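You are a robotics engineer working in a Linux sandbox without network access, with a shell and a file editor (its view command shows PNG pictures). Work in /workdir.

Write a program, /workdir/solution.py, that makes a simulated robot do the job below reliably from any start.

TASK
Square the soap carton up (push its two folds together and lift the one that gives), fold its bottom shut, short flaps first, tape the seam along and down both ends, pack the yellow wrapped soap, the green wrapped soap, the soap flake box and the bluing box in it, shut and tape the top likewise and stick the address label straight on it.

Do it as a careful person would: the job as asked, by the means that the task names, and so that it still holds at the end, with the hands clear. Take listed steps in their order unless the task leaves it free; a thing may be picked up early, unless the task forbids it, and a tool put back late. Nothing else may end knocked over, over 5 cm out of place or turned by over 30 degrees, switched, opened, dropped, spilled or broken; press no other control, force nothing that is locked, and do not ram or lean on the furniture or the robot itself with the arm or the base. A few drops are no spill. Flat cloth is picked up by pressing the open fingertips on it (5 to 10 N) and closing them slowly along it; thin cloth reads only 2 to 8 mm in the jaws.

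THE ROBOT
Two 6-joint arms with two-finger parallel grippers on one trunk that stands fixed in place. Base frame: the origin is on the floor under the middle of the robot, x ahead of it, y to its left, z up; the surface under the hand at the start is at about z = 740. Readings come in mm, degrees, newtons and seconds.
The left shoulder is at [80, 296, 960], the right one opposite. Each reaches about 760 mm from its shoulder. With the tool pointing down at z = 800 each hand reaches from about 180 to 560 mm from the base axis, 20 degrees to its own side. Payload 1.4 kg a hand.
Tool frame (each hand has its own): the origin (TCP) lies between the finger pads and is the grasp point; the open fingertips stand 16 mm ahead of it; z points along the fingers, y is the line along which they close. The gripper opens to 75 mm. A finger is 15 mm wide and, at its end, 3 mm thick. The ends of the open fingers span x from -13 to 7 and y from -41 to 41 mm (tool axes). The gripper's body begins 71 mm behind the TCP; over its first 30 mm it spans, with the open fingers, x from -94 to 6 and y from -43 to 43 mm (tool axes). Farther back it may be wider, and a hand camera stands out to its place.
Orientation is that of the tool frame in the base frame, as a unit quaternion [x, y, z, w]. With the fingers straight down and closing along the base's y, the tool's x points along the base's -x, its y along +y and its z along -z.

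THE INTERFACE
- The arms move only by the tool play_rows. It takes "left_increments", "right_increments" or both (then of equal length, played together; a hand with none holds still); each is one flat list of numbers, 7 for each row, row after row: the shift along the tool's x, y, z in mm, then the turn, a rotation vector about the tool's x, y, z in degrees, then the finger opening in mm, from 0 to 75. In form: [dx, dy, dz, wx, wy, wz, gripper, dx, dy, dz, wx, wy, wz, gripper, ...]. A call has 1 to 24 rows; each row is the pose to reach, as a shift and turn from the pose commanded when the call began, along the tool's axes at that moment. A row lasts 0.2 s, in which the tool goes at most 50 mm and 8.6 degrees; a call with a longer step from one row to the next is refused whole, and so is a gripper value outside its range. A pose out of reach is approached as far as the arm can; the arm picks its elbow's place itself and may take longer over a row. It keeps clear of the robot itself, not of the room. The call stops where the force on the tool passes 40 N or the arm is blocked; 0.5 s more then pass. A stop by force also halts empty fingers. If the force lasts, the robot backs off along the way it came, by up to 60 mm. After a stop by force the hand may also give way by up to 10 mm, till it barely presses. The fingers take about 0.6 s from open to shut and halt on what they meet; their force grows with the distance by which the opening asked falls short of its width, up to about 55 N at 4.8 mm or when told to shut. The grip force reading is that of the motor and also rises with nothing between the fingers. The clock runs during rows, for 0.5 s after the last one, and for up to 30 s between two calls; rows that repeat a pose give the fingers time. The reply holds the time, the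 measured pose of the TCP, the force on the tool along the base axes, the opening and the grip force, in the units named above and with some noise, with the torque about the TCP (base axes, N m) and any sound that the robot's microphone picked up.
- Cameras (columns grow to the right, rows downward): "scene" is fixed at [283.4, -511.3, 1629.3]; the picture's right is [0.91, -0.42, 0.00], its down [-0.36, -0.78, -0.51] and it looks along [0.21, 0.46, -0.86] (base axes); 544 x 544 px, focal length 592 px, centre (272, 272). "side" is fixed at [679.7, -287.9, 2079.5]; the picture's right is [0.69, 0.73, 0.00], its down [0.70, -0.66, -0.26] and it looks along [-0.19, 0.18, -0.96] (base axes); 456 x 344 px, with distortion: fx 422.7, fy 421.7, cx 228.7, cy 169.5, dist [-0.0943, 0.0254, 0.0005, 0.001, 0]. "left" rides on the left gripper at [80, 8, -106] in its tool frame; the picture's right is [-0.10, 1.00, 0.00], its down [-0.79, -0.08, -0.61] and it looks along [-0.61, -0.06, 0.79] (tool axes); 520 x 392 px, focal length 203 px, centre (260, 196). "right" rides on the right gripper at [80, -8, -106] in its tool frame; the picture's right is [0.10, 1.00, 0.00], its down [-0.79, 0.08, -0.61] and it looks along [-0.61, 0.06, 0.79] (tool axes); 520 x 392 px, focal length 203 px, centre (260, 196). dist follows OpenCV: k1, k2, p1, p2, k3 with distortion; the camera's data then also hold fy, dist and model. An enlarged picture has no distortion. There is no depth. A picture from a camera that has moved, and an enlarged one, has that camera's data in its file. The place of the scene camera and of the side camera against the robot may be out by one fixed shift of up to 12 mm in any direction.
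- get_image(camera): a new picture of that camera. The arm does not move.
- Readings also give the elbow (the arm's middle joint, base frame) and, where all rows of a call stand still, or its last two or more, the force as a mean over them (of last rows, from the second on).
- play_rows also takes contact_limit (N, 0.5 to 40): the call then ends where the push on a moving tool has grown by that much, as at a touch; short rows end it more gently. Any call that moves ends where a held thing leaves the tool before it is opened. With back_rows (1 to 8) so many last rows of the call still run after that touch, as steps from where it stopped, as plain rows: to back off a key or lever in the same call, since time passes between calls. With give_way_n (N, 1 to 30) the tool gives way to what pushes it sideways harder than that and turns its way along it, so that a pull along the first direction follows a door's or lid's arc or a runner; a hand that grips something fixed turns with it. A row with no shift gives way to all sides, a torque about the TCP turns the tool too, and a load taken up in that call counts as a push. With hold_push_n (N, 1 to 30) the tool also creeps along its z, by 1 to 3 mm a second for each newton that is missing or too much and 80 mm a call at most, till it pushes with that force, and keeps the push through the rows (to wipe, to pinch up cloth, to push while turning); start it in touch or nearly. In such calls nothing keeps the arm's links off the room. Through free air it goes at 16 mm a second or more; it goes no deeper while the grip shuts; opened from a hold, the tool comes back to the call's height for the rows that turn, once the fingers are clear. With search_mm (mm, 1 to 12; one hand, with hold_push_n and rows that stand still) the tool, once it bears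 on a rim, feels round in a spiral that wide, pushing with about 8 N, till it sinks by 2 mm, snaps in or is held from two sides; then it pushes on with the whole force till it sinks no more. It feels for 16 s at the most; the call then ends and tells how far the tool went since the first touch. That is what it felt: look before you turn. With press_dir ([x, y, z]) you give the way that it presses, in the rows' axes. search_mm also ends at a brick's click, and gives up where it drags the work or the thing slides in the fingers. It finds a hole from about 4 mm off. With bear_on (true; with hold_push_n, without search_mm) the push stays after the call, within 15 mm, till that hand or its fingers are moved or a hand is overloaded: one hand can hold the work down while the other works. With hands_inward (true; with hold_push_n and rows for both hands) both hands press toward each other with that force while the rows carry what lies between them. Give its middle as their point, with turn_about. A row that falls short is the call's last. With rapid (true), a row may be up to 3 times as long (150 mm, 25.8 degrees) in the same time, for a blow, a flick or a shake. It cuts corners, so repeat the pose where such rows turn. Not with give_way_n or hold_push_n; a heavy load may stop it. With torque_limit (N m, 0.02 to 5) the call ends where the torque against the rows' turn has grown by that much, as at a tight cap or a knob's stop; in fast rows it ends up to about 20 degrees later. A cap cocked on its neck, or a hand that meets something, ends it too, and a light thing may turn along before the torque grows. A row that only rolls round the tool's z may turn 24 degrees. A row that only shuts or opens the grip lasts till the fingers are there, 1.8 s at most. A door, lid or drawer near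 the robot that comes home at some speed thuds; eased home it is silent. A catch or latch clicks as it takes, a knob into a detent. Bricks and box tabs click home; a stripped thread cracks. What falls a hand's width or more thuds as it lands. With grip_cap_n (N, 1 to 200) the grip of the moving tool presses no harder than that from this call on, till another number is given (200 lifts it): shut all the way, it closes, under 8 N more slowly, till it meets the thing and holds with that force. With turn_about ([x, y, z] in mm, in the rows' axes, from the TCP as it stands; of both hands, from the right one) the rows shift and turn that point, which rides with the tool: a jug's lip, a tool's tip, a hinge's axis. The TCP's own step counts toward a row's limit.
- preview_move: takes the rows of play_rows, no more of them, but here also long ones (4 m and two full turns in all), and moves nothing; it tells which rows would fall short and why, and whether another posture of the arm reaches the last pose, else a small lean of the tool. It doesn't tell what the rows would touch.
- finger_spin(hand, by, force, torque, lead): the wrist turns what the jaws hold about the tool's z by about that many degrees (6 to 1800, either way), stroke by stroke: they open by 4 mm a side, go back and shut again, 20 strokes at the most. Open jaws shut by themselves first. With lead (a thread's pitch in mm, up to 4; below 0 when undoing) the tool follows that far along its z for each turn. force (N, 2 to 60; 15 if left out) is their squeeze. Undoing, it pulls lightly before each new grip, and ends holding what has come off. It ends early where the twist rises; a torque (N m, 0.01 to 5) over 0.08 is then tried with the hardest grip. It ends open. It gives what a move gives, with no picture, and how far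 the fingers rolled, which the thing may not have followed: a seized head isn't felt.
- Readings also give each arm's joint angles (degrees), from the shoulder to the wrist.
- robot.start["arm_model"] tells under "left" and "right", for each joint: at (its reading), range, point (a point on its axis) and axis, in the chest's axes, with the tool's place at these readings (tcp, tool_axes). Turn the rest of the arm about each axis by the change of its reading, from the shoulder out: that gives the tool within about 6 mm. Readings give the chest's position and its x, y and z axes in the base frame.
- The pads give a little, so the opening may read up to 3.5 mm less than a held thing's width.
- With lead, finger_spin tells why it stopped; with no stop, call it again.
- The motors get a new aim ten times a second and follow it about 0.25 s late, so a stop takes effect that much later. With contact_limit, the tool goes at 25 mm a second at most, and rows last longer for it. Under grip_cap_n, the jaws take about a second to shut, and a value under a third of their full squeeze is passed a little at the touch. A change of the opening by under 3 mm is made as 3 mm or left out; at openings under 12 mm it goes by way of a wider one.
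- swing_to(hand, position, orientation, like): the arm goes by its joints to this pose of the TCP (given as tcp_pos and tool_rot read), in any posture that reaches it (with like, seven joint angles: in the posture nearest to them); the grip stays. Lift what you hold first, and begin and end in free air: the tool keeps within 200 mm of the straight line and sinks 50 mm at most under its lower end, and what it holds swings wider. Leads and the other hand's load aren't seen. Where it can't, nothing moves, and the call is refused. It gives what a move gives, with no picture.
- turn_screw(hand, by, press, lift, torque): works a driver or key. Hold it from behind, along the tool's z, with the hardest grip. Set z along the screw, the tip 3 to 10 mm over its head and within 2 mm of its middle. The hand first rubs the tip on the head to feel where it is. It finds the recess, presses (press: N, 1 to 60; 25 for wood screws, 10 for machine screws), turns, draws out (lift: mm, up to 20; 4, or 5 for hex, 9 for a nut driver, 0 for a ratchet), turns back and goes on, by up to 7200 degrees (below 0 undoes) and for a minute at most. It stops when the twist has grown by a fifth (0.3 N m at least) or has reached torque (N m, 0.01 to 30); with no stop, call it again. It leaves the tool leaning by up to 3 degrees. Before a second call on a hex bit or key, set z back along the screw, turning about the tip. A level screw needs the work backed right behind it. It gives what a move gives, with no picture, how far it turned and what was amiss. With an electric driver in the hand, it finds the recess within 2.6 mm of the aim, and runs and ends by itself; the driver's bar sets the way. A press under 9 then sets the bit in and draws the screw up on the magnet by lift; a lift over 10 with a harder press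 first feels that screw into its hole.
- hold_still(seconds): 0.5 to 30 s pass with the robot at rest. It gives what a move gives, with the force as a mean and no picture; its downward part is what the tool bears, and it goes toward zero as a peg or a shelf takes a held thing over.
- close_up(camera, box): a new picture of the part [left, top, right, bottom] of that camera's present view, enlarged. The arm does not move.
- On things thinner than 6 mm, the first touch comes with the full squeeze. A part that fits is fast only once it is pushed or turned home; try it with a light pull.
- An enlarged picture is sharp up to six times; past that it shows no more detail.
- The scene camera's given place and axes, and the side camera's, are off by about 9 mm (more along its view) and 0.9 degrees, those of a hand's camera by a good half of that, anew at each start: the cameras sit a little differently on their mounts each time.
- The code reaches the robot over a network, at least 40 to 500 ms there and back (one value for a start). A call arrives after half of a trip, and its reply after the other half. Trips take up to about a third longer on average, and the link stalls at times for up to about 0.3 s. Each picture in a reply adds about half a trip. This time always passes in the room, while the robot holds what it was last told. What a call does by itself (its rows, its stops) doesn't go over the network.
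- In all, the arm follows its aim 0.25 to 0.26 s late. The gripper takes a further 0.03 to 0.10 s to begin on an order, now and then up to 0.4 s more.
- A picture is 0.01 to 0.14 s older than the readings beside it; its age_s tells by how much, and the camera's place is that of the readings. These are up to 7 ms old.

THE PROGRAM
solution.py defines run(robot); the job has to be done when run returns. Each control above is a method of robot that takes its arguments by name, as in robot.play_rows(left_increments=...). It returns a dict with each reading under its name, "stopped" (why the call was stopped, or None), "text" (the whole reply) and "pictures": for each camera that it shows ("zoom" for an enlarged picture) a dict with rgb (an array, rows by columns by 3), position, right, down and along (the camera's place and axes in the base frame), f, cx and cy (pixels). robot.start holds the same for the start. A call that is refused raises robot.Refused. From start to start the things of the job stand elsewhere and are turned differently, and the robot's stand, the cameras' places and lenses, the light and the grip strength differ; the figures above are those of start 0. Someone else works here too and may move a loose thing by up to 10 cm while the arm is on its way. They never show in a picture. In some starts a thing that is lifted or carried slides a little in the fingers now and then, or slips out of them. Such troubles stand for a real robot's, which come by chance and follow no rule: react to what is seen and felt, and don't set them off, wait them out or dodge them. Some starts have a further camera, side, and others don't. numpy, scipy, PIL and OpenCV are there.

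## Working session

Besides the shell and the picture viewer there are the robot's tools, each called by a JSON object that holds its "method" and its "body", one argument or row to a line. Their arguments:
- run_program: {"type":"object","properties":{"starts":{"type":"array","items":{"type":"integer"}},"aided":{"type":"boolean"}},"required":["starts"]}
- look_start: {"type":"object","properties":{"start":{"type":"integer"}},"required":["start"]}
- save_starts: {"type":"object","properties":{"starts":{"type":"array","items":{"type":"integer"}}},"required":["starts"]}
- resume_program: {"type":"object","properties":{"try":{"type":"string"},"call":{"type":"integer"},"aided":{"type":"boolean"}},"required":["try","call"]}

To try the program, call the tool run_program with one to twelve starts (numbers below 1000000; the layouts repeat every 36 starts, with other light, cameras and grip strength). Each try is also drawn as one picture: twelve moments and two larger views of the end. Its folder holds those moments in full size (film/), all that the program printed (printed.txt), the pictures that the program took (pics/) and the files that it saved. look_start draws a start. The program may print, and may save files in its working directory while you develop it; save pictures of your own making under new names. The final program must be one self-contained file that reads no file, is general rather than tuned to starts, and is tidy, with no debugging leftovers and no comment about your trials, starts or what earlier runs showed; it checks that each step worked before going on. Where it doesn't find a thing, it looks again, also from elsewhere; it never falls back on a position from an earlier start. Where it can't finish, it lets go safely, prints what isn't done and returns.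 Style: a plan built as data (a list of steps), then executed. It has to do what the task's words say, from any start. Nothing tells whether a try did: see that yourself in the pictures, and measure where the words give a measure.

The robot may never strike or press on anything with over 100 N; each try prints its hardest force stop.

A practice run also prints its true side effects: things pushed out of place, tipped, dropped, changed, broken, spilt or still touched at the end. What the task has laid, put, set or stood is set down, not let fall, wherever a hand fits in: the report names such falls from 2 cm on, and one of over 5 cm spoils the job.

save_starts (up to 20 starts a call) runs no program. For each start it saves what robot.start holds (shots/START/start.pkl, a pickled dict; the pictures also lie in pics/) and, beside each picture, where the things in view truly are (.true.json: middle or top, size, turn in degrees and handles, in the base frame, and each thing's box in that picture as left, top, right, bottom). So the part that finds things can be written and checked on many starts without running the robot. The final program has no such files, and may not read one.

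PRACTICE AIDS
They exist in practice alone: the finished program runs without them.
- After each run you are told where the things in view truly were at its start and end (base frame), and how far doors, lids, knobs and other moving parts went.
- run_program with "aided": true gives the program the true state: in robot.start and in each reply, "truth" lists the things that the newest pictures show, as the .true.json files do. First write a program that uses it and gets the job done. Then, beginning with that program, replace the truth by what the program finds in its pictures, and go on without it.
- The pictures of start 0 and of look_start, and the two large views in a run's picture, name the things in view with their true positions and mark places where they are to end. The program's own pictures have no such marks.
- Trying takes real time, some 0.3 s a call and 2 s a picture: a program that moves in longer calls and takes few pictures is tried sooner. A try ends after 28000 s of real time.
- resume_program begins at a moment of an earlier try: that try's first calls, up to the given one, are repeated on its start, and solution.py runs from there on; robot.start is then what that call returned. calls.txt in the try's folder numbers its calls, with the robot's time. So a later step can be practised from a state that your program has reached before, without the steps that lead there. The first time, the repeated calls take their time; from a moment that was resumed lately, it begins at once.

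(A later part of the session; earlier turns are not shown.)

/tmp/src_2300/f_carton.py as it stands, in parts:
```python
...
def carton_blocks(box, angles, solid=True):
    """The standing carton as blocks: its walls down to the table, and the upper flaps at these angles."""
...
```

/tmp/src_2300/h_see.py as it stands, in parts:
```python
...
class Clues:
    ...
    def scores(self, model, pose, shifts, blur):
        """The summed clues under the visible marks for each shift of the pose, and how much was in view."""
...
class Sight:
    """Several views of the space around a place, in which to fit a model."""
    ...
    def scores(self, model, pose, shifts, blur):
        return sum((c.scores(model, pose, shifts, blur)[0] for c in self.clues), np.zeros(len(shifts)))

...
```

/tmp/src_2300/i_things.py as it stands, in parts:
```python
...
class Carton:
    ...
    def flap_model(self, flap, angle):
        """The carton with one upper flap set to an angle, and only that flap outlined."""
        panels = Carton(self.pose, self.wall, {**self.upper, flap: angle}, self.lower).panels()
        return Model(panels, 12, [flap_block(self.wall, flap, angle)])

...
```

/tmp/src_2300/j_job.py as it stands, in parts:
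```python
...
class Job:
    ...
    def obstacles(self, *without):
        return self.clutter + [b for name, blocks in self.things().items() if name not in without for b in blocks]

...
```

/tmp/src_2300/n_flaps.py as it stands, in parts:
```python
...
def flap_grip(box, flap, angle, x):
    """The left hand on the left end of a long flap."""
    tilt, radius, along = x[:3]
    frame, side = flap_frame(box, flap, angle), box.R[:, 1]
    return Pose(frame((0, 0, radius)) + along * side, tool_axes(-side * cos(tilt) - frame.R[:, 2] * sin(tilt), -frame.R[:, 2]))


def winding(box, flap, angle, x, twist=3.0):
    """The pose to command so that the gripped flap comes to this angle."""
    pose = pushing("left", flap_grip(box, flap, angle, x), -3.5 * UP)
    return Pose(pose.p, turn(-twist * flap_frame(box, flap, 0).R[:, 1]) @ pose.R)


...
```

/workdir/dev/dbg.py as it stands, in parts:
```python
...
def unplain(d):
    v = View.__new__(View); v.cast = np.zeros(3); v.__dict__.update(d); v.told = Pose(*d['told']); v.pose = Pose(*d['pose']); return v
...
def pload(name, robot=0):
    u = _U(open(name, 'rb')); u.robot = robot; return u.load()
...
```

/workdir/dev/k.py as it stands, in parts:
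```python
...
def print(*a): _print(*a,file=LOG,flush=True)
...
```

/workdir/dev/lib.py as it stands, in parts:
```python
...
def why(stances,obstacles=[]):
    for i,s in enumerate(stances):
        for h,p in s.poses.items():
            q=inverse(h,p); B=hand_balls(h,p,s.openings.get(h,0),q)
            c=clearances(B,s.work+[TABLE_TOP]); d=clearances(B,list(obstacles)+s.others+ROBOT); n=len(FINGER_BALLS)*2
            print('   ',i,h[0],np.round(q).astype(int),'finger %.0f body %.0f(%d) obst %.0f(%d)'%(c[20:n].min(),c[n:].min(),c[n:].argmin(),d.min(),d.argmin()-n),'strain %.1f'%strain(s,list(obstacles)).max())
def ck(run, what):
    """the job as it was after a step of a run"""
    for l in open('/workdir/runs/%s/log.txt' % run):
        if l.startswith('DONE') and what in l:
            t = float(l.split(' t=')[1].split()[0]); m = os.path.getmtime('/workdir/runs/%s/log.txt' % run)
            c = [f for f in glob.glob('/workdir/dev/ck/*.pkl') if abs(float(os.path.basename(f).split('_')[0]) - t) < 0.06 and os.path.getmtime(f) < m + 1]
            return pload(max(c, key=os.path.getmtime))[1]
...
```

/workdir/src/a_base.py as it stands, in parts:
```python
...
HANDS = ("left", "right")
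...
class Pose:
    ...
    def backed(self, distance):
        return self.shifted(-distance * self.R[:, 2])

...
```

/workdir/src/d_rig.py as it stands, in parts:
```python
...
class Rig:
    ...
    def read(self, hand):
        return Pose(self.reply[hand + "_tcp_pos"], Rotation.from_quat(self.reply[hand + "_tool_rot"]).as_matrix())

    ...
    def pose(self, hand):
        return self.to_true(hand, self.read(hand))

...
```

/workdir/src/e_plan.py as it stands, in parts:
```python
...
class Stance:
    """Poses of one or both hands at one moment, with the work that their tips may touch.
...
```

```bash
cd /workdir; cat src/h_see.py src/i_things.py; cat dev/lib.py
```

```text
# ---------------------------------------------------------------- fitting models to pictures

# Ranges of log(red / green), log(blue / green) and the brightest channel; yellow may be paler where it is less red.
COLOURS = {"yellow": ((-0.08, 0.31), (-3, -0.25), (80, 256)), "orange": ((0.33, 0.75), (-3, -0.52), (45, 256)),
           "green": ((-0.8, -0.14), (-1.2, -0.2), (40, 256)), "blue": ((-1.5, -0.08), (0.24, 2), (45, 256)),
           "pink": ((0.13, 0.52), (-0.03, 0.3), (95, 256)), "red": ((0.55, 2), (-0.5, 0.1), (75, 256)),
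           "wood": ((0.1, 0.42), (-0.62, -0.17), (45, 256)), "white": ((-0.13, 0.1), (-0.1, 0.16), (125, 256)),
           "dark": ((-0.35, 0.15), (-0.15, 0.4), (0, 105))}
WOOD = vec(0.21, 0, -0.33)
DIRECTIONS = 12


def chroma(rgb):
    logs = np.log(rgb.astype(np.float32) + 8)
    return logs - logs[..., 1:2]


def coloured(rgb, cast, colour):
    tint = chroma(rgb) - cast
    values = (tint[..., 0], tint[..., 2] + 1.5 * (colour == "yellow") * tint[..., 0], rgb.max(-1))
    return np.all([(v > low) & (v < high) for v, (low, high) in zip(values, COLOURS[colour])], 0).astype(np.float32)


def hidden(eye, points, blocks):
    """Which points lie behind one of the blocks."""
    places, axes, sizes = (np.array(v) for v in zip(*[(b.pose.p, b.pose.R, b.size) for b in blocks]))
    start, ray = (points - places[:, None]) @ axes, (eye - points) @ axes + 1e-9
    half = np.sign(ray) * (sizes[:, None] / 2 - 0.7)
    enter, leave = ((-half - start) / ray).max(2), ((half - start) / ray).min(2)
    return ((leave > np.maximum(enter, 0)) & (enter < 1)).any(0)


def mosaic(views, colour, grid, screens=(), other=False):
    """For each point of a level grid, the share of the views of it that show this (or an other) colour there."""
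    seen = [v.sees(grid) for v in views]
    if screens:
        seen = [s & ~hidden(v.pose.p, grid.reshape(-1, 3), screens).reshape(s.shape) for v, s in zip(views, seen)]
    shown = [s * np.abs(other - v.sample(coloured(v.rgb, v.cast, colour), grid)) for v, s in zip(views, seen)]
    return (np.sum(shown, 0) / (np.sum(seen, 0) + 0.3)).astype(np.float32)


class Model:
    """What a thing looks like, in its own frame: blocks, points on edges and spots of colour."""

    def __init__(self, blocks, spacing, outlined=None):
        self.blocks, self.spacing, self.marks = blocks, spacing, np.zeros((0, 8))
        for block in blocks if outlined is None else outlined:
            corners = block.corners()
            for i in range(8):
                for j in {i | 1, i | 2, i | 4} - {i}:
                    self.add_line(corners[i], corners[j])

    def add(self, marks):
        """Each mark is a place, the run of its edge, the number of its colour (-1 on an edge) and a weight."""
        self.marks = np.vstack([self.marks, marks])

    def add_line(self, a, b):
        count = int(round(np.linalg.norm(b - a) / self.spacing))
        if count:
            run = unit(b - a)
            self.add([(*p, *run, -1, 1) for p in a + (b - a) * (np.arange(count)[:, None] + 0.5) / count])

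    def add_circle(self, centre, radius):
        self.add([(*(centre + radius * vec(cos(a), sin(a), 0)), -sin(a), cos(a), 0, -1, 1)
                  for a in np.arange(0, 360, math.degrees(self.spacing / radius))])

    def add_spots(self, colour, weight, xs, ys, zs):
        self.add([(x, y, z, 1, 0, 0, list(COLOURS).index(colour), weight) for x in xs for y in ys for z in zs])


class Clues:
    """Edges by direction, and colours, in the part of a view that shows the space around a place."""

    def __init__(self, view, place, radius, screens):
        self.view, self.screens, self.maps = view, list(screens), {}
        self.scale = view.f / max(math.dist(place, view.pose.p), 100)
        pixels = view.project(Block(Pose(place), [2 * radius] * 3).corners())
        size = np.array(view.rgb.shape[1::-1])
        self.low = np.clip(pixels.min(0), 0, size - 8).astype(int)
        high = np.clip(pixels.max(0) if pixels.min() > -9999 else size, self.low + 8, size).astype(int)
        part = np.s_[self.low[1]:high[1], self.low[0]:high[0]]
        self.rgb, self.free = view.rgb[part], view.free[part].astype(np.float32)
        smooth = cv2.GaussianBlur(np.log(self.rgb.astype(np.float32) + 15), (0, 0), max(0.6, 0.9 * self.scale))
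        channels = smooth @ np.float32([[0.33, 1.5, -0.7], [0.34, -1.5, -0.7], [0.33, 0, 1.4]]) * max(1, 1.4 * self.scale)
        gx, gy = (cv2.Sobel(channels, cv2.CV_32F, *d, scale=1 / 8) for d in ((1, 0), (0, 1)))
        xx, xy, yy = (gx * gx).sum(2), (gx * gy).sum(2), (gy * gy).sum(2)
        across = [np.sqrt(np.abs(xx * sin(a) ** 2 - 2 * xy * sin(a) * cos(a) + yy * cos(a) ** 2))
                  for a in np.arange(DIRECTIONS) * 180 / DIRECTIONS]
        excess = [np.maximum(g - 2 * across[k - DIRECTIONS // 2], 0) for k, g in enumerate(across)]
        self.edges = [np.sqrt(np.minimum(e / 0.12, 2)) * e / (e + 0.008) * self.free for e in excess]

    def blurred(self, image, mm):
        sigma = max(mm * self.scale, 0.5)
        return cv2.GaussianBlur(image, (0, 0), sigma) if sigma < 3 else cv2.stackBlur(image, (int(2.4 * sigma) * 2 + 1,) * 2)

    def map(self, channel, blur):
        if (channel, blur) not in self.maps:
            if channel < DIRECTIONS:
                edges = self.edges[channel]
                image = (self.blurred(edges, blur) - self.blurred(edges, 4 * blur + 4)) * (1 + blur / 2)
            else:
                image = self.blurred(coloured(self.rgb, self.view.cast, list(COLOURS)[channel - DIRECTIONS]), blur)
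            self.maps[channel, blur] = image * self.free
        return self.maps[channel, blur]

    def scores(self, model, pose, shifts, blur):
        """The summed clues under the visible marks for each shift of the pose, and how much was in view."""
        marks = model.marks[~hidden(pose.inv()(self.view.pose.p), model.marks[:, :3], model.blocks)]
        points = pose(marks[:, :3])
        if self.screens:
            shown = ~hidden(self.view.pose.p, points, self.screens)
            marks, points = marks[shown], points[shown]
        if not len(marks):
            return np.zeros(len(shifts)), 0.0
        run = self.view.project(points + marks[:, 3:6] @ pose.R.T) - self.view.project(points)
        direction = np.round(np.arctan2(run[:, 1], run[:, 0]) / np.pi * DIRECTIONS) % DIRECTIONS
        channels = np.where(marks[:, 6] < 0, direction, DIRECTIONS + marks[:, 6]).astype(int)
        weights = marks[:, 7] * np.where(marks[:, 6] < 0, np.minimum(1, np.linalg.norm(run, axis=1) / self.scale), 1)
        weights *= min(1.0, self.scale) ** 0.5
        pixels = (self.view.project(points[:, None] + shifts) - self.low).astype(np.float32).clip(-1e4, 1e4)
        total = np.zeros(len(shifts))
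        for channel in set(channels):
            part = pixels[channels == channel]
            total += weights[channels == channel] @ cv2.remap(self.map(channel, blur), part, None, cv2.INTER_LINEAR)
        return total, np.maximum(weights, 0) @ self.view.sees(points[None])[0]


class Sight:
    """Several views of the space around a place, in which to fit a model."""

    def __init__(self, views, place, radius, screens=()):
        around = place + level_grid(*[np.linspace(-0.6, 0.6, 7) * radius] * 2, 0)
        worth = [v.sees(around).mean() * (v.f / math.dist(place, v.pose.p)) ** 0.5 for v in views]
        self.clues = [Clues(views[i], place, radius, screens) for i in np.argsort(worth)[-5:] if worth[i] > 0]

    def scores(self, model, pose, shifts, blur):
        return sum((c.scores(model, pose, shifts, blur)[0] for c in self.clues), np.zeros(len(shifts)))

    def match(self, model, pose, blur=1.2):
        """How well the model fits at this pose: from about 0 by chance to about 1."""
        parts = [c.scores(model, pose, np.zeros((1, 3)), blur) for c in self.clues]
        return sum(p[0][0] for p in parts) / (sum(p[1] for p in parts) + 0.12 * len(model.marks))

    def best_near(self, model, pose, reach, swing, step, count=1):
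        """The best distinct poses on a grid of level shifts and turns about the upright."""
        radius = np.linalg.norm((model.marks[:, :3] @ pose.R.T)[:, :2], axis=1).mean()
        offsets = step * np.arange(-int(reach / step), int(reach / step) + 1.0)
        shifts = level_grid(offsets, offsets, 0).reshape(-1, 3)
        yaws = np.linspace(-swing, swing, 2 * math.ceil(math.radians(swing) * radius / step) + 1)
        scores = np.array([self.scores(model, Pose(pose.p, rz(a) @ pose.R), shifts, max(1.2, 0.7 * step)) for a in yaws])
        found = []
        for _ in range(count):
            i, j = np.unravel_index(scores.argmax(), scores.shape)
            found.append(Pose(pose.p + shifts[j], rz(yaws[i]) @ pose.R))
            scores[np.ix_(np.abs(yaws - yaws[i]) < math.degrees(2.5 * step / radius),
                          np.linalg.norm(shifts - shifts[j], axis=1) < 2.5 * step)] = -np.inf
        return found

    def fit(self, model, guess, reach, swing):
        """The pose within reach (mm) and swing (degrees) of a guess at which the model fits best."""
        radius = np.linalg.norm((model.marks[:, :3] @ guess.R.T)[:, :2], axis=1).mean()
        poses = self.best_near(model, guess, reach, swing, 8, 3) if reach > 8 else [guess]
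        poses = [self.best_near(model, p, 9, math.degrees(6 / radius), 3)[0] for p in poses]
        pose = max(poses, key=lambda p: self.scores(model, p, np.zeros((1, 3)), 2.1)[0])
        return self.best_near(model, pose, 3, math.degrees(2.4 / radius), 0.75)[0]

# ---------------------------------------------------------------- the things of the job

GOODS = {"yellow wrapped soap": ("yellow", vec(95, 44, 38)), "green wrapped soap": ("green", vec(95, 44, 38)),
         "soap flake box": ("pink", vec(100, 52, 38)), "bluing box": ("blue", vec(70, 46, 32))}
LABEL, LABEL_LEVEL, FEEDER = vec(114, 76, 0), TABLE + 75, Block(Pose((25.5, 0, -37.5)), (118, 120, 75))
GUN_LEVEL = TABLE + 29


def good_model(colour, size):
    model, (x, y, z) = Model([Block(Pose(), size)], 9), size / 2
    model.add_spots(colour, 1.5, (5 - x, x - 5), (-0.6 * y, 0, 0.6 * y), [z])
    model.add_spots(colour, 1.5, (-x, x), (-0.5 * y, 0.5 * y), (-0.3 * z, 0.4 * z))
    model.add_spots(colour, 1.5, (5 - x, x - 5), (-y, y), (-0.3 * z, 0.4 * z))
    model.add_spots(colour, -1.5, (-x - 8, x + 8), (-0.6 * y, 0.6 * y), [-z])
    model.add_spots(colour, -1.5, (5 - x, x - 5), (-y - 8, y + 8), [-z])
    model.add_spots(colour, -1.0, [0], (-0.6 * y, 0, 0.6 * y), [z])
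    return model


def label_model():
    """Its x runs from the end that juts out toward the feeder."""
    sheet = Block(Pose((0, 0, 0.2)), LABEL)
    model = Model([Block(Pose((30, 0, -37.5)), (106, 117, 75)), sheet], 12)
    model.add_spots("white", 1.0, np.linspace(-50, 50, 8), (-33, 33), [0.2])
    model.add_spots("dark", 1.0, np.linspace(-15, 75, 7), (-49, 49), [0.2])
    model.add_spots("dark", 1.0, [71], np.linspace(-35, 35, 5), [0.2])
    return model


def gun_model():
    """Its origin is the middle of the roll."""
    handle = Block(Pose(vec(-232, HANDLE_Y, 2.5) - ROLL), (129, 20, 27))
    model = Model([handle] + [Block(Pose(R=rz(a)), (92, 53, 48)) for a in (0, 60, 120)], 10, [handle])
    for centre, radius in ((25 * UP, 54), (25 * UP, 37.5), (25 * UP - ROLL, ROLLER)):
        model.add_circle(centre, radius)
    model.add_spots("red", 1.5, np.linspace(-183, -70, 9), [HANDLE_Y - ROLL[1]], [16])
    model.add_spots("red", 1.0, np.linspace(-183, -70, 5), HANDLE_Y - ROLL[1] + vec(-10, 10), [2])
    model.add_spots("red", 1.0, (-20, 0, 20), (-20, 0, 20), [26])
    model.add_spots("dark", 1.5, -ROLL[0] + vec(-4, 4), -ROLL[1] + vec(-4, 4), [25])
    for a in range(0, 360, 30):
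        model.add_spots("orange", 1.0, [46 * cos(a)], [46 * sin(a)], [25])
    return model


def wall_frames(wall):
    """For each wall, its middle with x pointing out of it; wall is the angle between near and left wall."""
    across, normal = vec(85 * sin(wall) + BOARD / 2, -85 * cos(wall), 0), vec(cos(wall), sin(wall), 0)
    side = vec(0, 120, 0) + BOARD / 2 * normal
    return {"far": Pose(across), "near": Pose(-across, rz(180)),
            "left": Pose(side, rz(wall)), "right": Pose(-side, rz(wall + 180))}


def flap_block(wall, flap, angle, end=1):
    hinge, width = (LONG_HINGE, 233) if FLAPS[flap][0] else (SHORT_HINGE, 163)
    frame = wall_frames(wall)[flap] @ Pose((0, 0, end * hinge), ry(-end * angle))
    return Block(frame @ Pose((0, 0, end * FLAP / 2)), (BOARD, width, FLAP))


OPEN, SHUT = dict.fromkeys(FLAPS, 0.0), dict.fromkeys(FLAPS, 90.0)


class Carton:
    """The carton's frame, the angle between its walls and the angles of its upper and lower flaps."""

    def __init__(self, pose, wall=90.0, upper=OPEN, lower=OPEN):
        self.pose, self.wall, self.upper, self.lower = pose, wall, dict(upper), dict(lower)

    def panels(self):
        walls = [Block(frame, (BOARD, 240, 2 * LONG_HINGE) if FLAPS[f][0] else (BOARD, 170, 2 * SHORT_HINGE))
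                 for f, frame in wall_frames(self.wall).items()]
        return walls + [flap_block(self.wall, f, angles[f], end)
                        for end, angles in ((1, self.upper), (-1, self.lower)) for f in FLAPS]

    def blocks(self):
        return [panel.moved(self.pose) for panel in self.panels()]

    def model(self):
        """The creases of flaps that stand in line with their walls are faint, and count less; a shut seam may be taped."""
        model = Model(self.panels(), 24)
        if self.upper == SHUT:
            model.marks[(np.abs(model.marks[:, 0]) < 3) & (model.marks[:, 2] > SHORT_HINGE), 7] = 0.15
            for x in (-24, 24):
                model.add_line(vec(x, -120, LONG_HINGE + BOARD / 2), vec(x, 120, LONG_HINGE + BOARD / 2))
        for flap, frame in wall_frames(self.wall).items():
            out, _, up = frame.inv()(model.marks[:, :3]).T
            for end, angles in ((1, self.upper), (-1, self.lower)):
                on_hinge = np.hypot(out, end * up - (LONG_HINGE if FLAPS[flap][0] else SHORT_HINGE)) < 3
                model.marks[on_hinge & (abs(angles[flap]) < 20), 7] = 0.3
        return model

    def flap_model(self, flap, angle):
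        """The carton with one upper flap set to an angle, and only that flap outlined."""
        panels = Carton(self.pose, self.wall, {**self.upper, flap: angle}, self.lower).panels()
        return Model(panels, 12, [flap_block(self.wall, flap, angle)])

    def sheared(self, wall):
        """The open carton about the same middle, with another angle between its walls."""
        rise = 85 * (sin(wall) - sin(self.wall)) * self.lies()
        return Carton(self.pose.shifted(rise * UP), wall)

    def squared(self):
        """The frame that the standing carton will have once its short flaps have made it square."""
        return self.pose @ Pose(R=rz((self.wall - 90) / 2))

    def lies(self):
        return self.pose.R[2, 2] < 0.5

    def front(self):
        """While it lies on its front wall: the middle of that wall on the table, x toward the top flaps."""
        return self.pose @ lying(Pose(), self.wall).inv()


def lying(front, wall):
    """The carton's frame as it lies on its front wall, whose middle is given on the table."""
    return front @ Pose((0, -85 * cos(wall), BOARD + 85 * sin(wall)), ry(-90))


def standing(x, y, yaw, upright):
    """The carton's frame as it stands on its shut bottom, or else upside down on its open top flaps."""
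    return Pose((x, y, TABLE + LONG_HINGE + (BOARD / 2 if upright else FLAP)), rz(yaw))


class Table:
    """The table top: its near and left edges, and what stands along its back, from views of it."""

    def __init__(self, views):
        grid = level_grid(np.arange(120, 900, 5.0), np.arange(-760, 620, 5.0), TABLE)
        xs, ys = grid[:, 0, 0], grid[0, :, 1]
        wood = mosaic(views, "wood", grid)
        across = np.median(wood[:, (ys > -560) & (ys < 200)], axis=1)
        self.near = xs[np.cumsum(across - 0.4)[xs < 450].argmin()] + 2.5
        along = np.percentile(wood[(xs > self.near + 10) & (xs < self.near + 330)], 70, axis=0)
        self.left = ys[np.cumsum(along - 0.4).argmax()] + 2.5

    def holds(self, points, margin=0.0):
        x, y = points[..., 0], points[..., 1]
        return (x > self.near + margin) & (x < self.near + 600) & (y < self.left - margin) & (y > self.left - 1200)

    def grid(self, z, start=-10, step=5.0):
        return level_grid(self.near + np.arange(start, 580, step), self.left + np.arange(-1200, 0, step), z)

    def clutter(self, views, known):
        """Tall blocks for whatever stands at the back of the table and is none of the known blocks."""
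        grid = self.grid(TABLE, 400, 8.0)
        taken = mosaic(views, "wood", grid, [Block(b.pose, b.size + 20) for b in known], True) > 0.6
        spots = grid[cv2.erode(taken.astype(np.uint8), np.ones((3, 3))) > 0]
        spots = spots[clearances(np.column_stack([spots, 0 * spots[:, 0]]), known) > 35]
        blocks = []
        for y in np.arange(self.left - 40, self.left - 1200, -80):
            front = np.min(spots[np.abs(spots[:, 1] - y) < 50, 0] - 8, initial=self.near + 560)
            blocks.append(Block(Pose((front + 150, y, TABLE + 170)), (300, 80, 340)))
        return blocks


def peaks(image, grid, size, count):
    """The places of the highest peaks of a mosaic, smoothed over about this size."""
    cells = size / np.linalg.norm(grid[0, 1] - grid[0, 0])
    image, found = cv2.GaussianBlur(image, (0, 0), cells / 3), []
    for _ in range(count):
        column, row = cv2.minMaxLoc(image)[3]
        if not found or image[row, column] > 0.15 * found[0][0]:
            found.append((image[row, column], grid[row, column]))
        cv2.circle(image, (column, row), int(1.2 * cells), 0, -1)
    return [place for _, place in found]


def best_fit(views, model, guesses, size, reach, swing, screens=()):
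    """The best pose near any of the guesses, and how well it matches."""
    fits = []
    for guess in guesses:
        sight = Sight(views, guess.p, size / 2 + reach + 15, screens)
        pose = sight.fit(model, guess, reach, swing)
        fits.append((pose, sight.match(model, pose)))
        if fits[-1][1] > 0.62:
            break
    return max(fits, key=lambda fit: fit[1])


def fit_good(views, name, places, reach, others, screens=()):
    """The block of one of the goods, lying flat or else on its side near one of these places (on what bears it),
    but not where one of the others is; and how well it matches."""
    colour, (length, width, height) = GOODS[name]
    fits = [(None, 0.0)]
    for size, place in itertools.product((vec(length, width, height), vec(length, height, width)), places):
        pose, match = best_fit(views, good_model(colour, size), [place.shifted(size[2] / 2 * UP)], 110, reach, 90, screens)
        if all(math.dist(pose.p, other.pose.p) > 22 for other in others):
            fits.append((Block(pose, size), match))
        if fits[-1][1] > 0.62:
            break
    return max(fits, key=lambda fit: fit[1])


def find_good(views, table, name, others=()):
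    grid = table.grid(TABLE + GOODS[name][1][2])
    places = peaks(mosaic(views, GOODS[name][0], grid) * (grid[..., 1] > -620), grid, 90, 4)
    return fit_good(views, name, [Pose((*p[:2], TABLE)) for p in places], 48, others)


def find_label(views, table):
    grid = table.grid(LABEL_LEVEL)
    likely = mosaic(views, "white", grid) * cv2.GaussianBlur(mosaic(views, "dark", grid), (0, 0), 8)
    return best_fit(views, label_model(), [Pose(p) for p in peaks(likely, grid, 90, 4)], 200, 40, 60)


def find_gun(views, table):
    grid = table.grid(GUN_LEVEL + 25)
    likely = mosaic(views, "red", grid) * cv2.GaussianBlur(mosaic(views, "orange", grid), (0, 0), 7)
    pose, match = best_fit(views, gun_model(), [Pose(p - 25 * UP) for p in peaks(likely, grid, 70, 4)], 380, 40, 90)
    return pose @ Pose(-ROLL), match


def find_flat(views, table):
    middle = lying(Pose((table.near + 210, table.left - 540, TABLE)), 2)
    return best_fit(views, Carton(middle, 2).model(), [middle], 500, 150, 36)
import glob, os
os.chdir('/workdir/dev')
for f in sorted(glob.glob('/workdir/src/[a-y]_*.py')) + ['/workdir/dev/dbg.py']:
    exec(compile(open(f).read(), f, 'exec'))
os.chdir('/workdir')
def log(*a): print(*a, flush=True)
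def save(img, name='t'): cv2.imwrite(f'/workdir/dev/{name}.png', img[..., ::-1])
def grid_of(ims, cols):
    h = max(i.shape[0] for i in ims); w = max(i.shape[1] for i in ims)
    ims = [np.pad(i, ((0, h - i.shape[0]), (0, w - i.shape[1]), (0, 0))) for i in ims]
    ims += [np.zeros_like(ims[0])] * (-len(ims) % cols)
    return np.vstack([np.hstack(ims[i:i + cols]) for i in range(0, len(ims), cols)])
def why(stances,obstacles=[]):
    for i,s in enumerate(stances):
        for h,p in s.poses.items():
            q=inverse(h,p); B=hand_balls(h,p,s.openings.get(h,0),q)
            c=clearances(B,s.work+[TABLE_TOP]); d=clearances(B,list(obstacles)+s.others+ROBOT); n=len(FINGER_BALLS)*2
            print('   ',i,h[0],np.round(q).astype(int),'finger %.0f body %.0f(%d) obst %.0f(%d)'%(c[20:n].min(),c[n:].min(),c[n:].argmin(),d.min(),d.argmin()-n),'strain %.1f'%strain(s,list(obstacles)).max())
def ck(run, what):
    """the job as it was after a step of a run"""
    for l in open('/workdir/runs/%s/log.txt' % run):
        if l.startswith('DONE') and what in l:
            t = float(l.split(' t=')[1].split()[0]); m = os.path.getmtime('/workdir/runs/%s/log.txt' % run)
            c = [f for f in glob.glob('/workdir/dev/ck/*.pkl') if abs(float(os.path.basename(f).split('_')[0]) - t) < 0.06 and os.path.getmtime(f) < m + 1]
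            return pload(max(c, key=os.path.getmtime))[1]
def pics_of(run):
    import json
    for f in sorted(glob.glob('/workdir/runs/%s/pics/*.png' % run)):
        d = json.load(open(f[:-4] + '.json')); d['rgb'] = cv2.imread(f)[..., ::-1].copy(); yield os.path.basename(f)[:-4], d
def survey_views(run, count=13):
    """calibrated views of a run's survey, from its pictures alone"""
    R = type('R', (), {})(); R.start = pickle.load(open('/workdir/shots/0/start.pkl', 'rb')); rig = Rig(R); V = []; last = {}
    for name, d in list(pics_of(run)):
        cam = name.split('_')[1]
        if name.startswith('000') or len(V) >= count: continue
        v = View(d, cam)
        if cam in HANDS: v.joints = inverse(cam, v.told @ rig.nominal_mounts[cam].inv())
        V.append(v)
    k = -1
    for v in V:
        if v.camera == 'left': k += 1
        kk = k + 1 if v.camera == 'scene' else k
        v.mask_out(np.vstack([np.vstack([hand_balls(h, forward(h, SURVEY[h][kk]), 75, vec(*SURVEY[h][kk])), placed(arm_frames(h, vec(*SURVEY[h][kk]))[0], UPPER_BALLS)]) for h in HANDS]))
    c = calibrate(V, rig.nominal_mounts); W = level_grid(np.arange(330, 640, 10.), np.arange(-450, 250, 10.), TABLE)
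    for cam in CAMERAS:
        cast = np.median(np.vstack([chroma(v.sample(v.rgb, W))[v.sees(W)] for v in V if v.camera == cam]), 0) - WOOD
        for v in V:
            if v.camera == cam: v.cast = cast
    return V, c
def plot(job, extra=(), k=0.6):
    """top view: x up, y to the left"""
    im = np.full((int(800 * k), int(1300 * k), 3), 255, np.uint8)
    px = lambda P: np.round(np.c_[(500 - P[:, 1]) * k, (900 - P[:, 0]) * k]).astype(np.int32)
    def blk(b, c, t=1): cv2.polylines(im, [cv2.convexHull(px(b.corners()))], True, c, t)
    T = job.table; cv2.polylines(im, [px(np.array([(T.near, -800), (T.near, T.left), (900, T.left)]))], False, (120, 80, 0), 2)
    for b in (job.zone or []): blk(b, (170, 220, 170))
    for b in job.clutter + ROBOT: blk(b, (150, 150, 150))
    for n, bs in job.things().items():
        for b in bs: blk(b, {'y': (200, 200, 0), 'g': (0, 150, 0), 's': (255, 100, 200), 'b': (0, 0, 255), 'c': (150, 90, 30), 'f': (0, 0, 0)}[n[0]] if n != 'gun' else (255, 0, 0), 2 if n != 'carton' else 1)
    for b in extra: blk(b, (0, 200, 200))
    return im
```

View /workdir/runs/072_start107/v0987_carton.png

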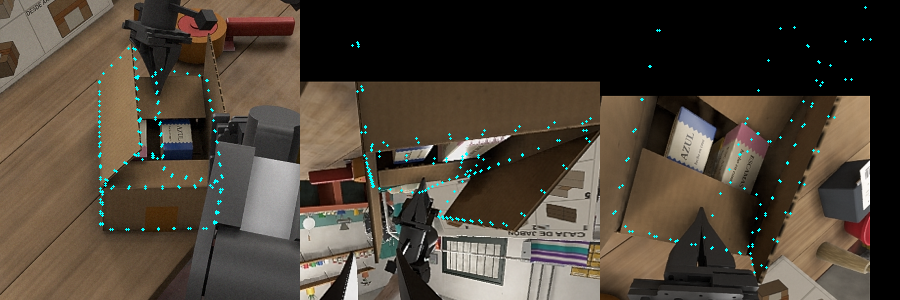

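```bash
cd /workdir; export OMP_NUM_THREADS=1 OPENBLAS_NUM_THREADS=1; cat > dev/fa.py <<'EOF'
exec(open('/workdir/dev/lib.py').read())
import sys
for run in sys.argv[1:]:
  for f in sorted(glob.glob('/workdir/runs/%s*/v*_carton.pkl' % run)):
    d = pload(f)
    if not d['flaps']: continue
    views = [unplain(v) for v in d['views']]; seen = d['seen']
    sight = Sight(views, seen.pose.p, 266, d['obstacles'])
    for flap in d['flaps']:
        if flap in HANDS: continue
        A = np.arange(-15, 121, 3.0)
        S = np.array([sight.scores(seen.flap_model(flap, a), seen.pose, np.zeros((1, 3)), 2.1)[0] for a in A])
        e = d['before'].upper[flap]; near = np.abs(A - e) < 13
        print(f[14:-11], flap, 'exp %.0f' % e, 'best %.0f %.1f' % (A[S.argmax()], S.max()), 'near %.0f %.1f' % (A[near][S[near].argmax()], S[near].max()), 'else %.0f %.1f' % (A[~near][S[~near].argmax()], S[~near].max()))
EOF
python3 dev/fa.py 072 071 | awk '{print}' | cut -c1-100 | head -80
```

```text
072_start101/v0307 far exp 0 best -3 44.1 near -3 44.1 else 87 12.9
072_start101/v0329 far exp 42 best 42 51.7 near 42 51.7 else 87 30.4
072_start101/v0337 near exp 0 best 0 86.6 near 0 86.6 else 90 26.8
072_start101/v0359 near exp 42 best 42 84.7 near 42 84.7 else -3 28.4
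072_start101/v0914 far exp 0 best 0 30.5 near 0 30.5 else 93 22.9
072_start101/v0935 far exp 42 best 39 20.5 near 39 20.5 else 99 13.2
072_start101/v0944 near exp 0 best 0 26.5 near 0 26.5 else 93 14.6
072_start101/v0970 near exp 42 best 39 46.0 near 39 46.0 else 57 19.2
072_start107/v0404 far exp 0 best 0 35.4 near 0 35.4 else 90 9.6
072_start107/v0424 far exp 42 best 42 57.2 near 42 57.2 else 93 12.1
072_start107/v0430 near exp 0 best 0 80.6 near 0 80.6 else -15 15.6
072_start107/v0450 near exp 42 best 42 93.0 near 42 93.0 else 9 36.5
072_start107/v0960 far exp 0 best 0 51.9 near 0 51.9 else 93 18.3
072_start107/v0979 far exp 42 best 39 55.4 near 39 55.4 else 0 29.7
072_start107/v0987 near exp 0 best 78 15.8 near 0 11.8 else 78 15.8
072_start107/v1026 near exp 78 best 0 85.1 near 87 22.1 else 0 85.1
072_start107/v1046 near exp 0 best 0 65.4 near 0 65.4 else 18 46.3
072_start107/v1068 near exp 42 best 42 68.9 near 42 68.9 else 18 34.5
072_start112/v0425 far exp 0 best 0 48.0 near 0 48.0 else 90 25.4
072_start112/v0447 far exp 42 best 42 48.3 near 42 48.3 else 90 28.1
072_start112/v0455 near exp 0 best 0 88.9 near 0 88.9 else 90 14.3
072_start112/v0477 near exp 42 best 42 104.0 near 42 104.0 else -9 35.1
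072_start112/v0975 far exp 0 best -3 43.9 near -3 43.9 else 96 15.2
072_start112/v0996 far exp 42 best 39 22.5 near 39 22.5 else 96 15.0
072_start112/v1008 near exp 0 best 0 34.3 near 0 34.3 else 117 11.7
072_start112/v1034 near exp 42 best 42 50.9 near 42 50.9 else 57 32.2
071_start76/v0421 far exp 0 best 0 29.7 near 0 29.7 else 90 15.8
071_start76/v0443 far exp 42 best 42 48.3 near 42 48.3 else 0 18.1
071_start76/v0451 near exp 0 best 0 56.9 near 0 56.9 else 18 17.7
071_start76/v0475 near exp 42 best 45 80.8 near 45 80.8 else 12 41.8
071_start77/v0272 far exp 0 best 0 40.9 near 0 40.9 else 87 10.8
071_start77/v0293 far exp 42 best 42 42.5 near 42 42.5 else 90 18.1
071_start77/v0302 near exp 0 best 0 77.5 near 0 77.5 else 93 23.6
071_start77/v0325 near exp 42 best 42 92.0 near 42 92.0 else 93 50.8
071_start77/v1028 far exp 0 best 0 40.4 near 0 40.4 else 93 11.9
071_start77/v1049 far exp 42 best 36 62.0 near 36 62.0 else 27 25.5
071_start77/v1056 near exp 0 best 0 20.6 near 0 20.6 else 87 11.9
071_start77/v1082 near exp 42 best 39 30.5 near 39 30.5 else 87 12.1
071_start78/v0298 far exp 0 best 0 69.3 near 0 69.3 else 57 10.2
071_start78/v0321 far exp 42 best 42 63.7 near 42 63.7 else 87 11.9
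071_start78/v0329 near exp 0 best 0 104.5 near 0 104.5 else 90 15.3
071_start78/v0352 near exp 42 best 42 111.4 near 42 111.4 else 57 40.5
071_start78/v0854 far exp 0 best -3 37.4 near -3 37.4 else 93 17.6
071_start78/v0876 far exp 42 best 39 28.0 near 39 28.0 else 93 25.6
071_start78/v0884 near exp 0 best 0 57.6 near 0 57.6 else 93 15.6
071_start78/v0908 near exp 42 best 39 55.5 near 39 55.5 else 57 30.6
071_start79/v0291 far exp 0 best 0 23.6 near 0 23.6 else 90 6.0
071_start79/v0313 far exp 42 best 42 52.6 near 42 52.6 else 72 11.1
071_start79/v0322 near exp 0 best 0 75.2 near 0 75.2 else -15 28.6
071_start79/v0345 near exp 42 best 42 59.0 near 42 59.0 else 93 25.9
071_start79/v0824 far exp 0 best 0 28.0 near 0 28.0 else 84 8.4
071_start79/v0845 far exp 42 best 39 47.3 near 39 47.3 else 84 21.8
071_start79/v0853 near exp 0 best 0 39.3 near 0 39.3 else 96 12.4
071_start79/v0877 near exp 42 best 42 19.7 near 42 19.7 else 90 16.1
```

```bash
cd /workdir; export OMP_NUM_THREADS=1 OPENBLAS_NUM_THREADS=1; grep -h "grip near\|grip far" runs/07[12]*/log.txt runs/066*/log.txt | sort | awk '{$1=$1};1' | tr '\n' ';'; echo; cat > dev/t1.py <<'EOF'
exec(open('/workdir/dev/lib.py').read())
job = ck('072_start107', "top's far long")
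box = job.carton.pose; flap='near'; start=0
others = carton_blocks(box, {f: angle for f, angle in job.carton.upper.items() if f != flap})
def stances(x):
    for angle, back, opening in ((start, 50, 30), (start, 0, 30), (35, 0, 4), (x[3], 0, 4), (45, 60, 25)):
        yield Stance({"left": flap_grip(box, flap, angle, x).backed(back)}, others, {"left": opening})
    yield Stance({"left": winding(box, flap, x[3], x)})
for x in ((20,62,96,74),(20.7,68.3,108.6,71.2), (35,62,100,70), (10,62,100,70)):
    print(x); why(list(stances(x)), job.obstacles('carton'))
print(job.carton.upper, box.p, job.work.p)
EOF
python3 dev/t1.py; cat src/m_turn.py
```

```text
grip far [13.3 62. 96.5 73.2] 0.7;grip far [13.3 62. 96.5 73.2] 0.7;grip far [13.3 62. 96.5 73.2] 0.7;grip far [13.3 62. 96.5 73.2] 0.7;grip far [13.3 62. 96.5 73.2] 0.7;grip far [13.3 62. 96.5 73.2] 0.7;grip far [13.3 62. 96.5 73.2] 0.7;grip far [13.3 62. 96.5 73.3] 0.7;grip far [13.3 62. 96.5 73.3] 0.7;grip far [13.5 61.7 96.4 73.3] 0.8;grip far [13.5 61.7 96.4 73.3] 0.8;grip far [20.1 59. 96. 67.9] 1.8;grip far [20.1 59.1 96. 67.9] 1.8;grip far [20.2 57.6 96.3 70.9] 2.0;grip far [20.4 59.1 95.7 67.8] 1.8;grip far [20.4 59.3 96.2 67.4] 1.9;grip far [20.5 59.3 96.3 67.2] 1.9;grip far [20.6 59.4 96.5 67.1] 1.9;grip far [20.7 59.5 96.6 66.9] 2.0;grip far [20.9 59.6 96.7 66.6] 2.0;grip near [ 12.7 65.5 101.1 67.7] 5.0;grip near [ 19.3 68.7 107.3 70.8] 6.8;grip near [ 19.5 68.3 107.6 71.3] 7.1;grip near [ 20.4 67.4 108.9 71.5] 8.1;grip near [ 20.5 69.2 108.1 71.9] 8.0;grip near [ 20.7 68.3 108.6 71.2] 8.4;grip near [ 20.7 68.6 109.4 72.2] 9.7;grip near [ 21.3 70.2 109.8 72.7] 10.3;grip near [ 22.3 71.6 110.2 72.9] 9.3;grip near [ 23.9 73.7 112.4 72.5] 10.5;grip near [ 26.7 80. 121.8 75.2] 12.9;grip near [ 4.8 61.9 96.9 73.4] 1.0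;grip near [ 6.3 62.2 96.7 73.3] 1.0;grip near [ 6.3 62.2 96.7 73.3] 1.0;grip near [ 6.3 62.2 96.7 73.3] 1.0;grip near [ 6.3 62.2 96.7 73.3] 1.0;grip near [ 6.3 62.2 96.7 73.3] 1.0;grip near [ 6.3 62.2 96.7 73.3] 1.0;grip near [ 6.3 62.2 96.7 73.3] 1.0;grip near [ 6.4 62.1 96.8 73.3] 0.9;grip near [ 6.5 62.1 96.6 73.2] 0.9;grip near [ 6.5 62.4 96.7 73.2] 0.8;
(20, 62, 96, 74)
    0 l [ 69  13 133 -35 106   6] finger 93 body 123(11) obst 5(16) strain 9.4
    1 l [ 67  24 123 -36 104   5] finger 64 body 90(11) obst 17(16) strain 0.0
    2 l [ 53  28 128 -49  80  34] finger 34 body 32(5) obst 26(16) strain 0.0
    3 l [ 44  49 126 -79  62  72] finger -10 body 9(2) obst 33(16) strain 21.9
    4 l [ 47  21 142 -58  71  42] finger 42 body 78(5) obst 9(16) strain 4.9
    5 l [ 43  52 127 -77  62  74] finger 75 body 61(11) obst 26(16) strain 1.1
(20.7, 68.3, 108.6, 71.2)
    0 l [ 70  10 134 -33 106   6] finger 105 body 133(16) obst 12(16) strain 1.8
    1 l [ 68  21 125 -34 104   6] finger 72 body 98(11) obst 12(16) strain 2.1
    2 l [ 53  25 131 -48  79  33] finger 40 body 42(5) obst 23(16) strain 0.0
    3 l [ 43  45 130 -77  61  69] finger 3 body 22(2) obst 30(16) strain 8.4
    4 l [ 46  18 145 -57  69  41] finger 51 body 91(5) obst 10(16) strain 3.6
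    5 l [ 42  48 130 -75  60  71] finger 83 body 69(11) obst 24(16) strain 0.0
(35, 62, 100, 70)
    0 l [ 68  13 116  -3 103   9] finger 107 body 127(11) obst 54(16) strain 0.0
    1 l [ 66  24 109  -7 101   8] finger 70 body 93(11) obst 34(16) strain 0.0
    2 l [ 51  26 117 -23  69  29] finger 32 body 27(8) obst 47(16) strain 0.0
    3 l [ 40  45 119 -58  46  62] finger -14 body -1(5) obst 55(16) strain 25.7
    4 l [ 42  18 128 -28  57  34] finger 30 body 67(5) obst 54(16) strain 0.0
    5 l [ 40  48 119 -58  45  65] finger 89 body 77(11) obst 49(16) strain 0.0
(10, 62, 100, 70)
    0 l [ 70  19 142 -60 108   3] finger 86 body 91(16) obst -10(16) strain 24.0
    1 l [ 68  28 130 -57 105   3] finger 60 body 80(16) obst 20(16) strain 0.0
    2 l [ 56  31 134 -67  88  35] finger 39 body 42(5) obst 18(16) strain 0.0
    3 l [ 48  48 132 -86  76  69] finger 10 body 29(2) obst 17(16) strain 15.0
    4 l [ 52  27 149 -79  82  44] finger 57 body 91(16) obst -12(16) strain 26.2
    5 l [ 47  50 132 -82  75  72] finger 76 body 62(11) obst 10(16) strain 9.6
{'left': np.float64(109.0), 'right': np.float64(99.0), 'far': np.float64(39.0), 'near': 0.0} [ 420.8 -187.2  792.2] [ 418. -175.  740.]

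# ---------------------------------------------------------------- turning the carton between two fingertips

def pinch_pose(axis, hand, x, gap=0.0):
    """Closed fingertips on a short wall, where the y of axis meets it."""
    slant, swing, roll = x
    normal, along = -SIDE[hand] * axis.R[:, 1], axis.R @ vec(sin(swing), 0, -cos(swing))
    axes = tool_axes(along * sin(slant) - normal * cos(slant), np.cross(axis.R[:, 1], along)) @ rz(-SIDE[hand] * roll)
    return touching(axes, axis.p + normal * (HALF_LENGTH + BOARD / 2), normal, gap)


def pinching(axis, hand, x, squeeze):
    return pushing(hand, pinch_pose(axis, hand, x), squeeze * SIDE[hand] * axis.R[:, 1] + 0.6 * UP)


def pinch_evenly(rig, axis, leans, squeeze):
    """Pinches with the two fingertips right across from each other, or else the open carton would be sheared.
    Gives the shift of each hand's command that this took."""
    shifts = dict.fromkeys(HANDS, np.zeros(3))

    def poses(gap):
        return {h: pinch_pose(axis, h, leans[h], gap).shifted(shifts[h]) for h in HANDS}

    def misses():
        return {h: (rig.pose(h)(TIP) - pinch_pose(axis, h, leans[h])(TIP)) @ axis.R * (1, 0, 1) @ axis.R.T for h in HANDS}

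    rig.both([poses(5)], step=12, rest=2)
    for attempt in range(4):
        shifts = {h: shifts[h] - (0.8 if attempt else 1) * miss for h, miss in misses().items()}
        rig.both([poses(8), poses(-3)] + [{h: pinching(axis, h, leans[h], squeeze).shifted(shifts[h]) for h in HANDS}], step=8, rest=1)
        log('  misses', *[miss @ axis.R for miss in misses().values()])  # DEV
        if math.dist(*misses().values()) < (0.42 + 0.2 * attempt) * squeeze:
            return shifts
    raise Trouble("the fingertips do not meet the carton evenly")


def carry(job, stages_of, result):
    """Pinches the carton and takes the pinch through stages (lists of axes), pausing after each for it to swing;
    then checks that it stands as the result should."""
    rig, squeeze = job.rig, 6.4 if result.lower == SHUT else 4.8

    def plan():
        stages, leans = stages_of(job.carton.pose), {}
        axes = [axis for stage in stages for axis in stage]
        keys = [(axes[0], 25), (axes[-1], 25), (axes[0], 0)] + [(stage[-1], 0) for stage in stages]
        for hand in HANDS:
            def stances(x):
                at_walls = [Stance({hand: pinch_pose(axis, hand, x, gap)}, [Block(axis, (330, 247, 330))]) for axis, gap in keys]
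                return at_walls + [Stance({hand: pinching(axis, hand, x, 0.8 * squeeze)}, commanded=True) for axis, _ in keys[2:]]

            leans[hand], left = tune(stances, (52, 40, -18), (8, 25, 4), job.obstacles("carton"))
            log('  pinch', hand, leans[hand], round(left, 1))  # DEV
        return {h: pinch_pose(axes[0], h, leans[h], 25) for h in HANDS}, leans

    def apart(axis, gap, back=0.0):
        return {h: pinch_pose(axis, h, leans[h], gap).backed(back) for h in HANDS}

    leans = approach(job, plan, dict.fromkeys(HANDS, 0))
    stages = stages_of(job.carton.pose)
    job.mishaps = [job.carton]
    shifts = pinch_evenly(rig, stages[0][0], leans, squeeze)
    dev_note(job, 'pinched')  # DEV
    job.mishaps += [Carton(lying(job.work, wall), wall, result.upper, result.lower) for wall in (88, 65)]
    job.carton = result
    for stage in stages:
        rig.both([{h: pinching(axis, h, leans[h], squeeze).shifted(shifts[h] / 2) for h in HANDS} for axis in stage], step=9, spin=3, rest=3)
        dev_note(job, 'carry')  # DEV
    rig.both([apart(stages[-1][-1], 25)], step=12, rest=1)
    rig.both([apart(stages[-1][-1], 25, 60)], step=30)
    stand_back(job)
    see_carton(job, reach=48, swing=14)
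    if job.carton.lies() or job.carton.lower != result.lower:
        raise Trouble("the carton has slipped from the fingers")


def level_frame(box):
    """The frame on the table under the carton's middle, with its y along the carton's."""
    return Pose((*box.p[:2], TABLE), rz(heading(box.R[:, 1]) - 90))


def ahead(frame, *places):
    return [frame @ Pose((x, 0, z)) for x, z in places]


def at_work(job, lower):
    """The carton as it is to stand in the work place, on open or on shut flaps."""
    return Carton(standing(*job.work.p[:2], heading(job.work.R[:, 0]), lower == SHUT), lower=lower)


def stand_up(job):
    """Lifted near its nearer end, the lying carton swings to hang by that end, and is set down so."""
    result = at_work(job, job.carton.lower)

    def stages(box):
        swing = ahead(level_frame(box), (-36, box.p[2] - TABLE - 5), (-24, 142), (4, 184), (34, 210))
        height = result.pose.p[2] - TABLE + 36
        over, *down = ahead(job.work, (12, 210), (12, height + 9), (-5, height - 3))
        return [swing, [swing[-1].towards(over, k) for k in np.linspace(0, 1, 6)], down]

    carry(job, stages, result)


def turn_bottom_up(job):
    if job.carton.lies():
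        if abs(job.carton.wall - 90) > 9:
            square_up(job)
        stand_up(job)
    bring_to_work(job)


def turn_upright(job):
    """Lifted low and off its middle, the carton swings most of the way over, and is laid on its bottom."""
    def stages(box):
        start = ahead(level_frame(box), (-19, box.p[2] - TABLE - 35), (-19, box.p[2] - TABLE - 15))
        return [start + ahead(job.work, (-5, 145), (0, 180)), ahead(job.work, (-45, 178), (-55, 160)),
                ahead(job.work, (-50, 137), (-15, 132), (12, 114), (32, 87), (19, 87))]

    if job.carton.lies():
        stand_up(job)
    elif job.carton.lower == OPEN:
        carry(job, stages, at_work(job, SHUT))
    bring_to_work(job)


def bring_to_work(job):
    """Lifts the standing carton to the work place if it is off."""
    def stages(box):
        height = box.p[2] - TABLE + 28
        start, goal = level_frame(box) @ Pose((0, 0, height)), job.work @ Pose((0, 0, height))
        return [[start] + [start.towards(goal, k).shifted(12 * UP) for k in np.linspace(0, 1, 5)] + [goal]]

    for attempt in range(3):
        far, turned = level_frame(job.carton.pose).gap(job.work)
        if far < 26 + 8 * attempt and turned < 4.5 + attempt:
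            return
        carry(job, stages, Carton(at_work(job, job.carton.lower).pose, job.carton.wall, job.carton.upper, job.carton.lower))
    raise Trouble("the carton does not come to stand in its place")
```

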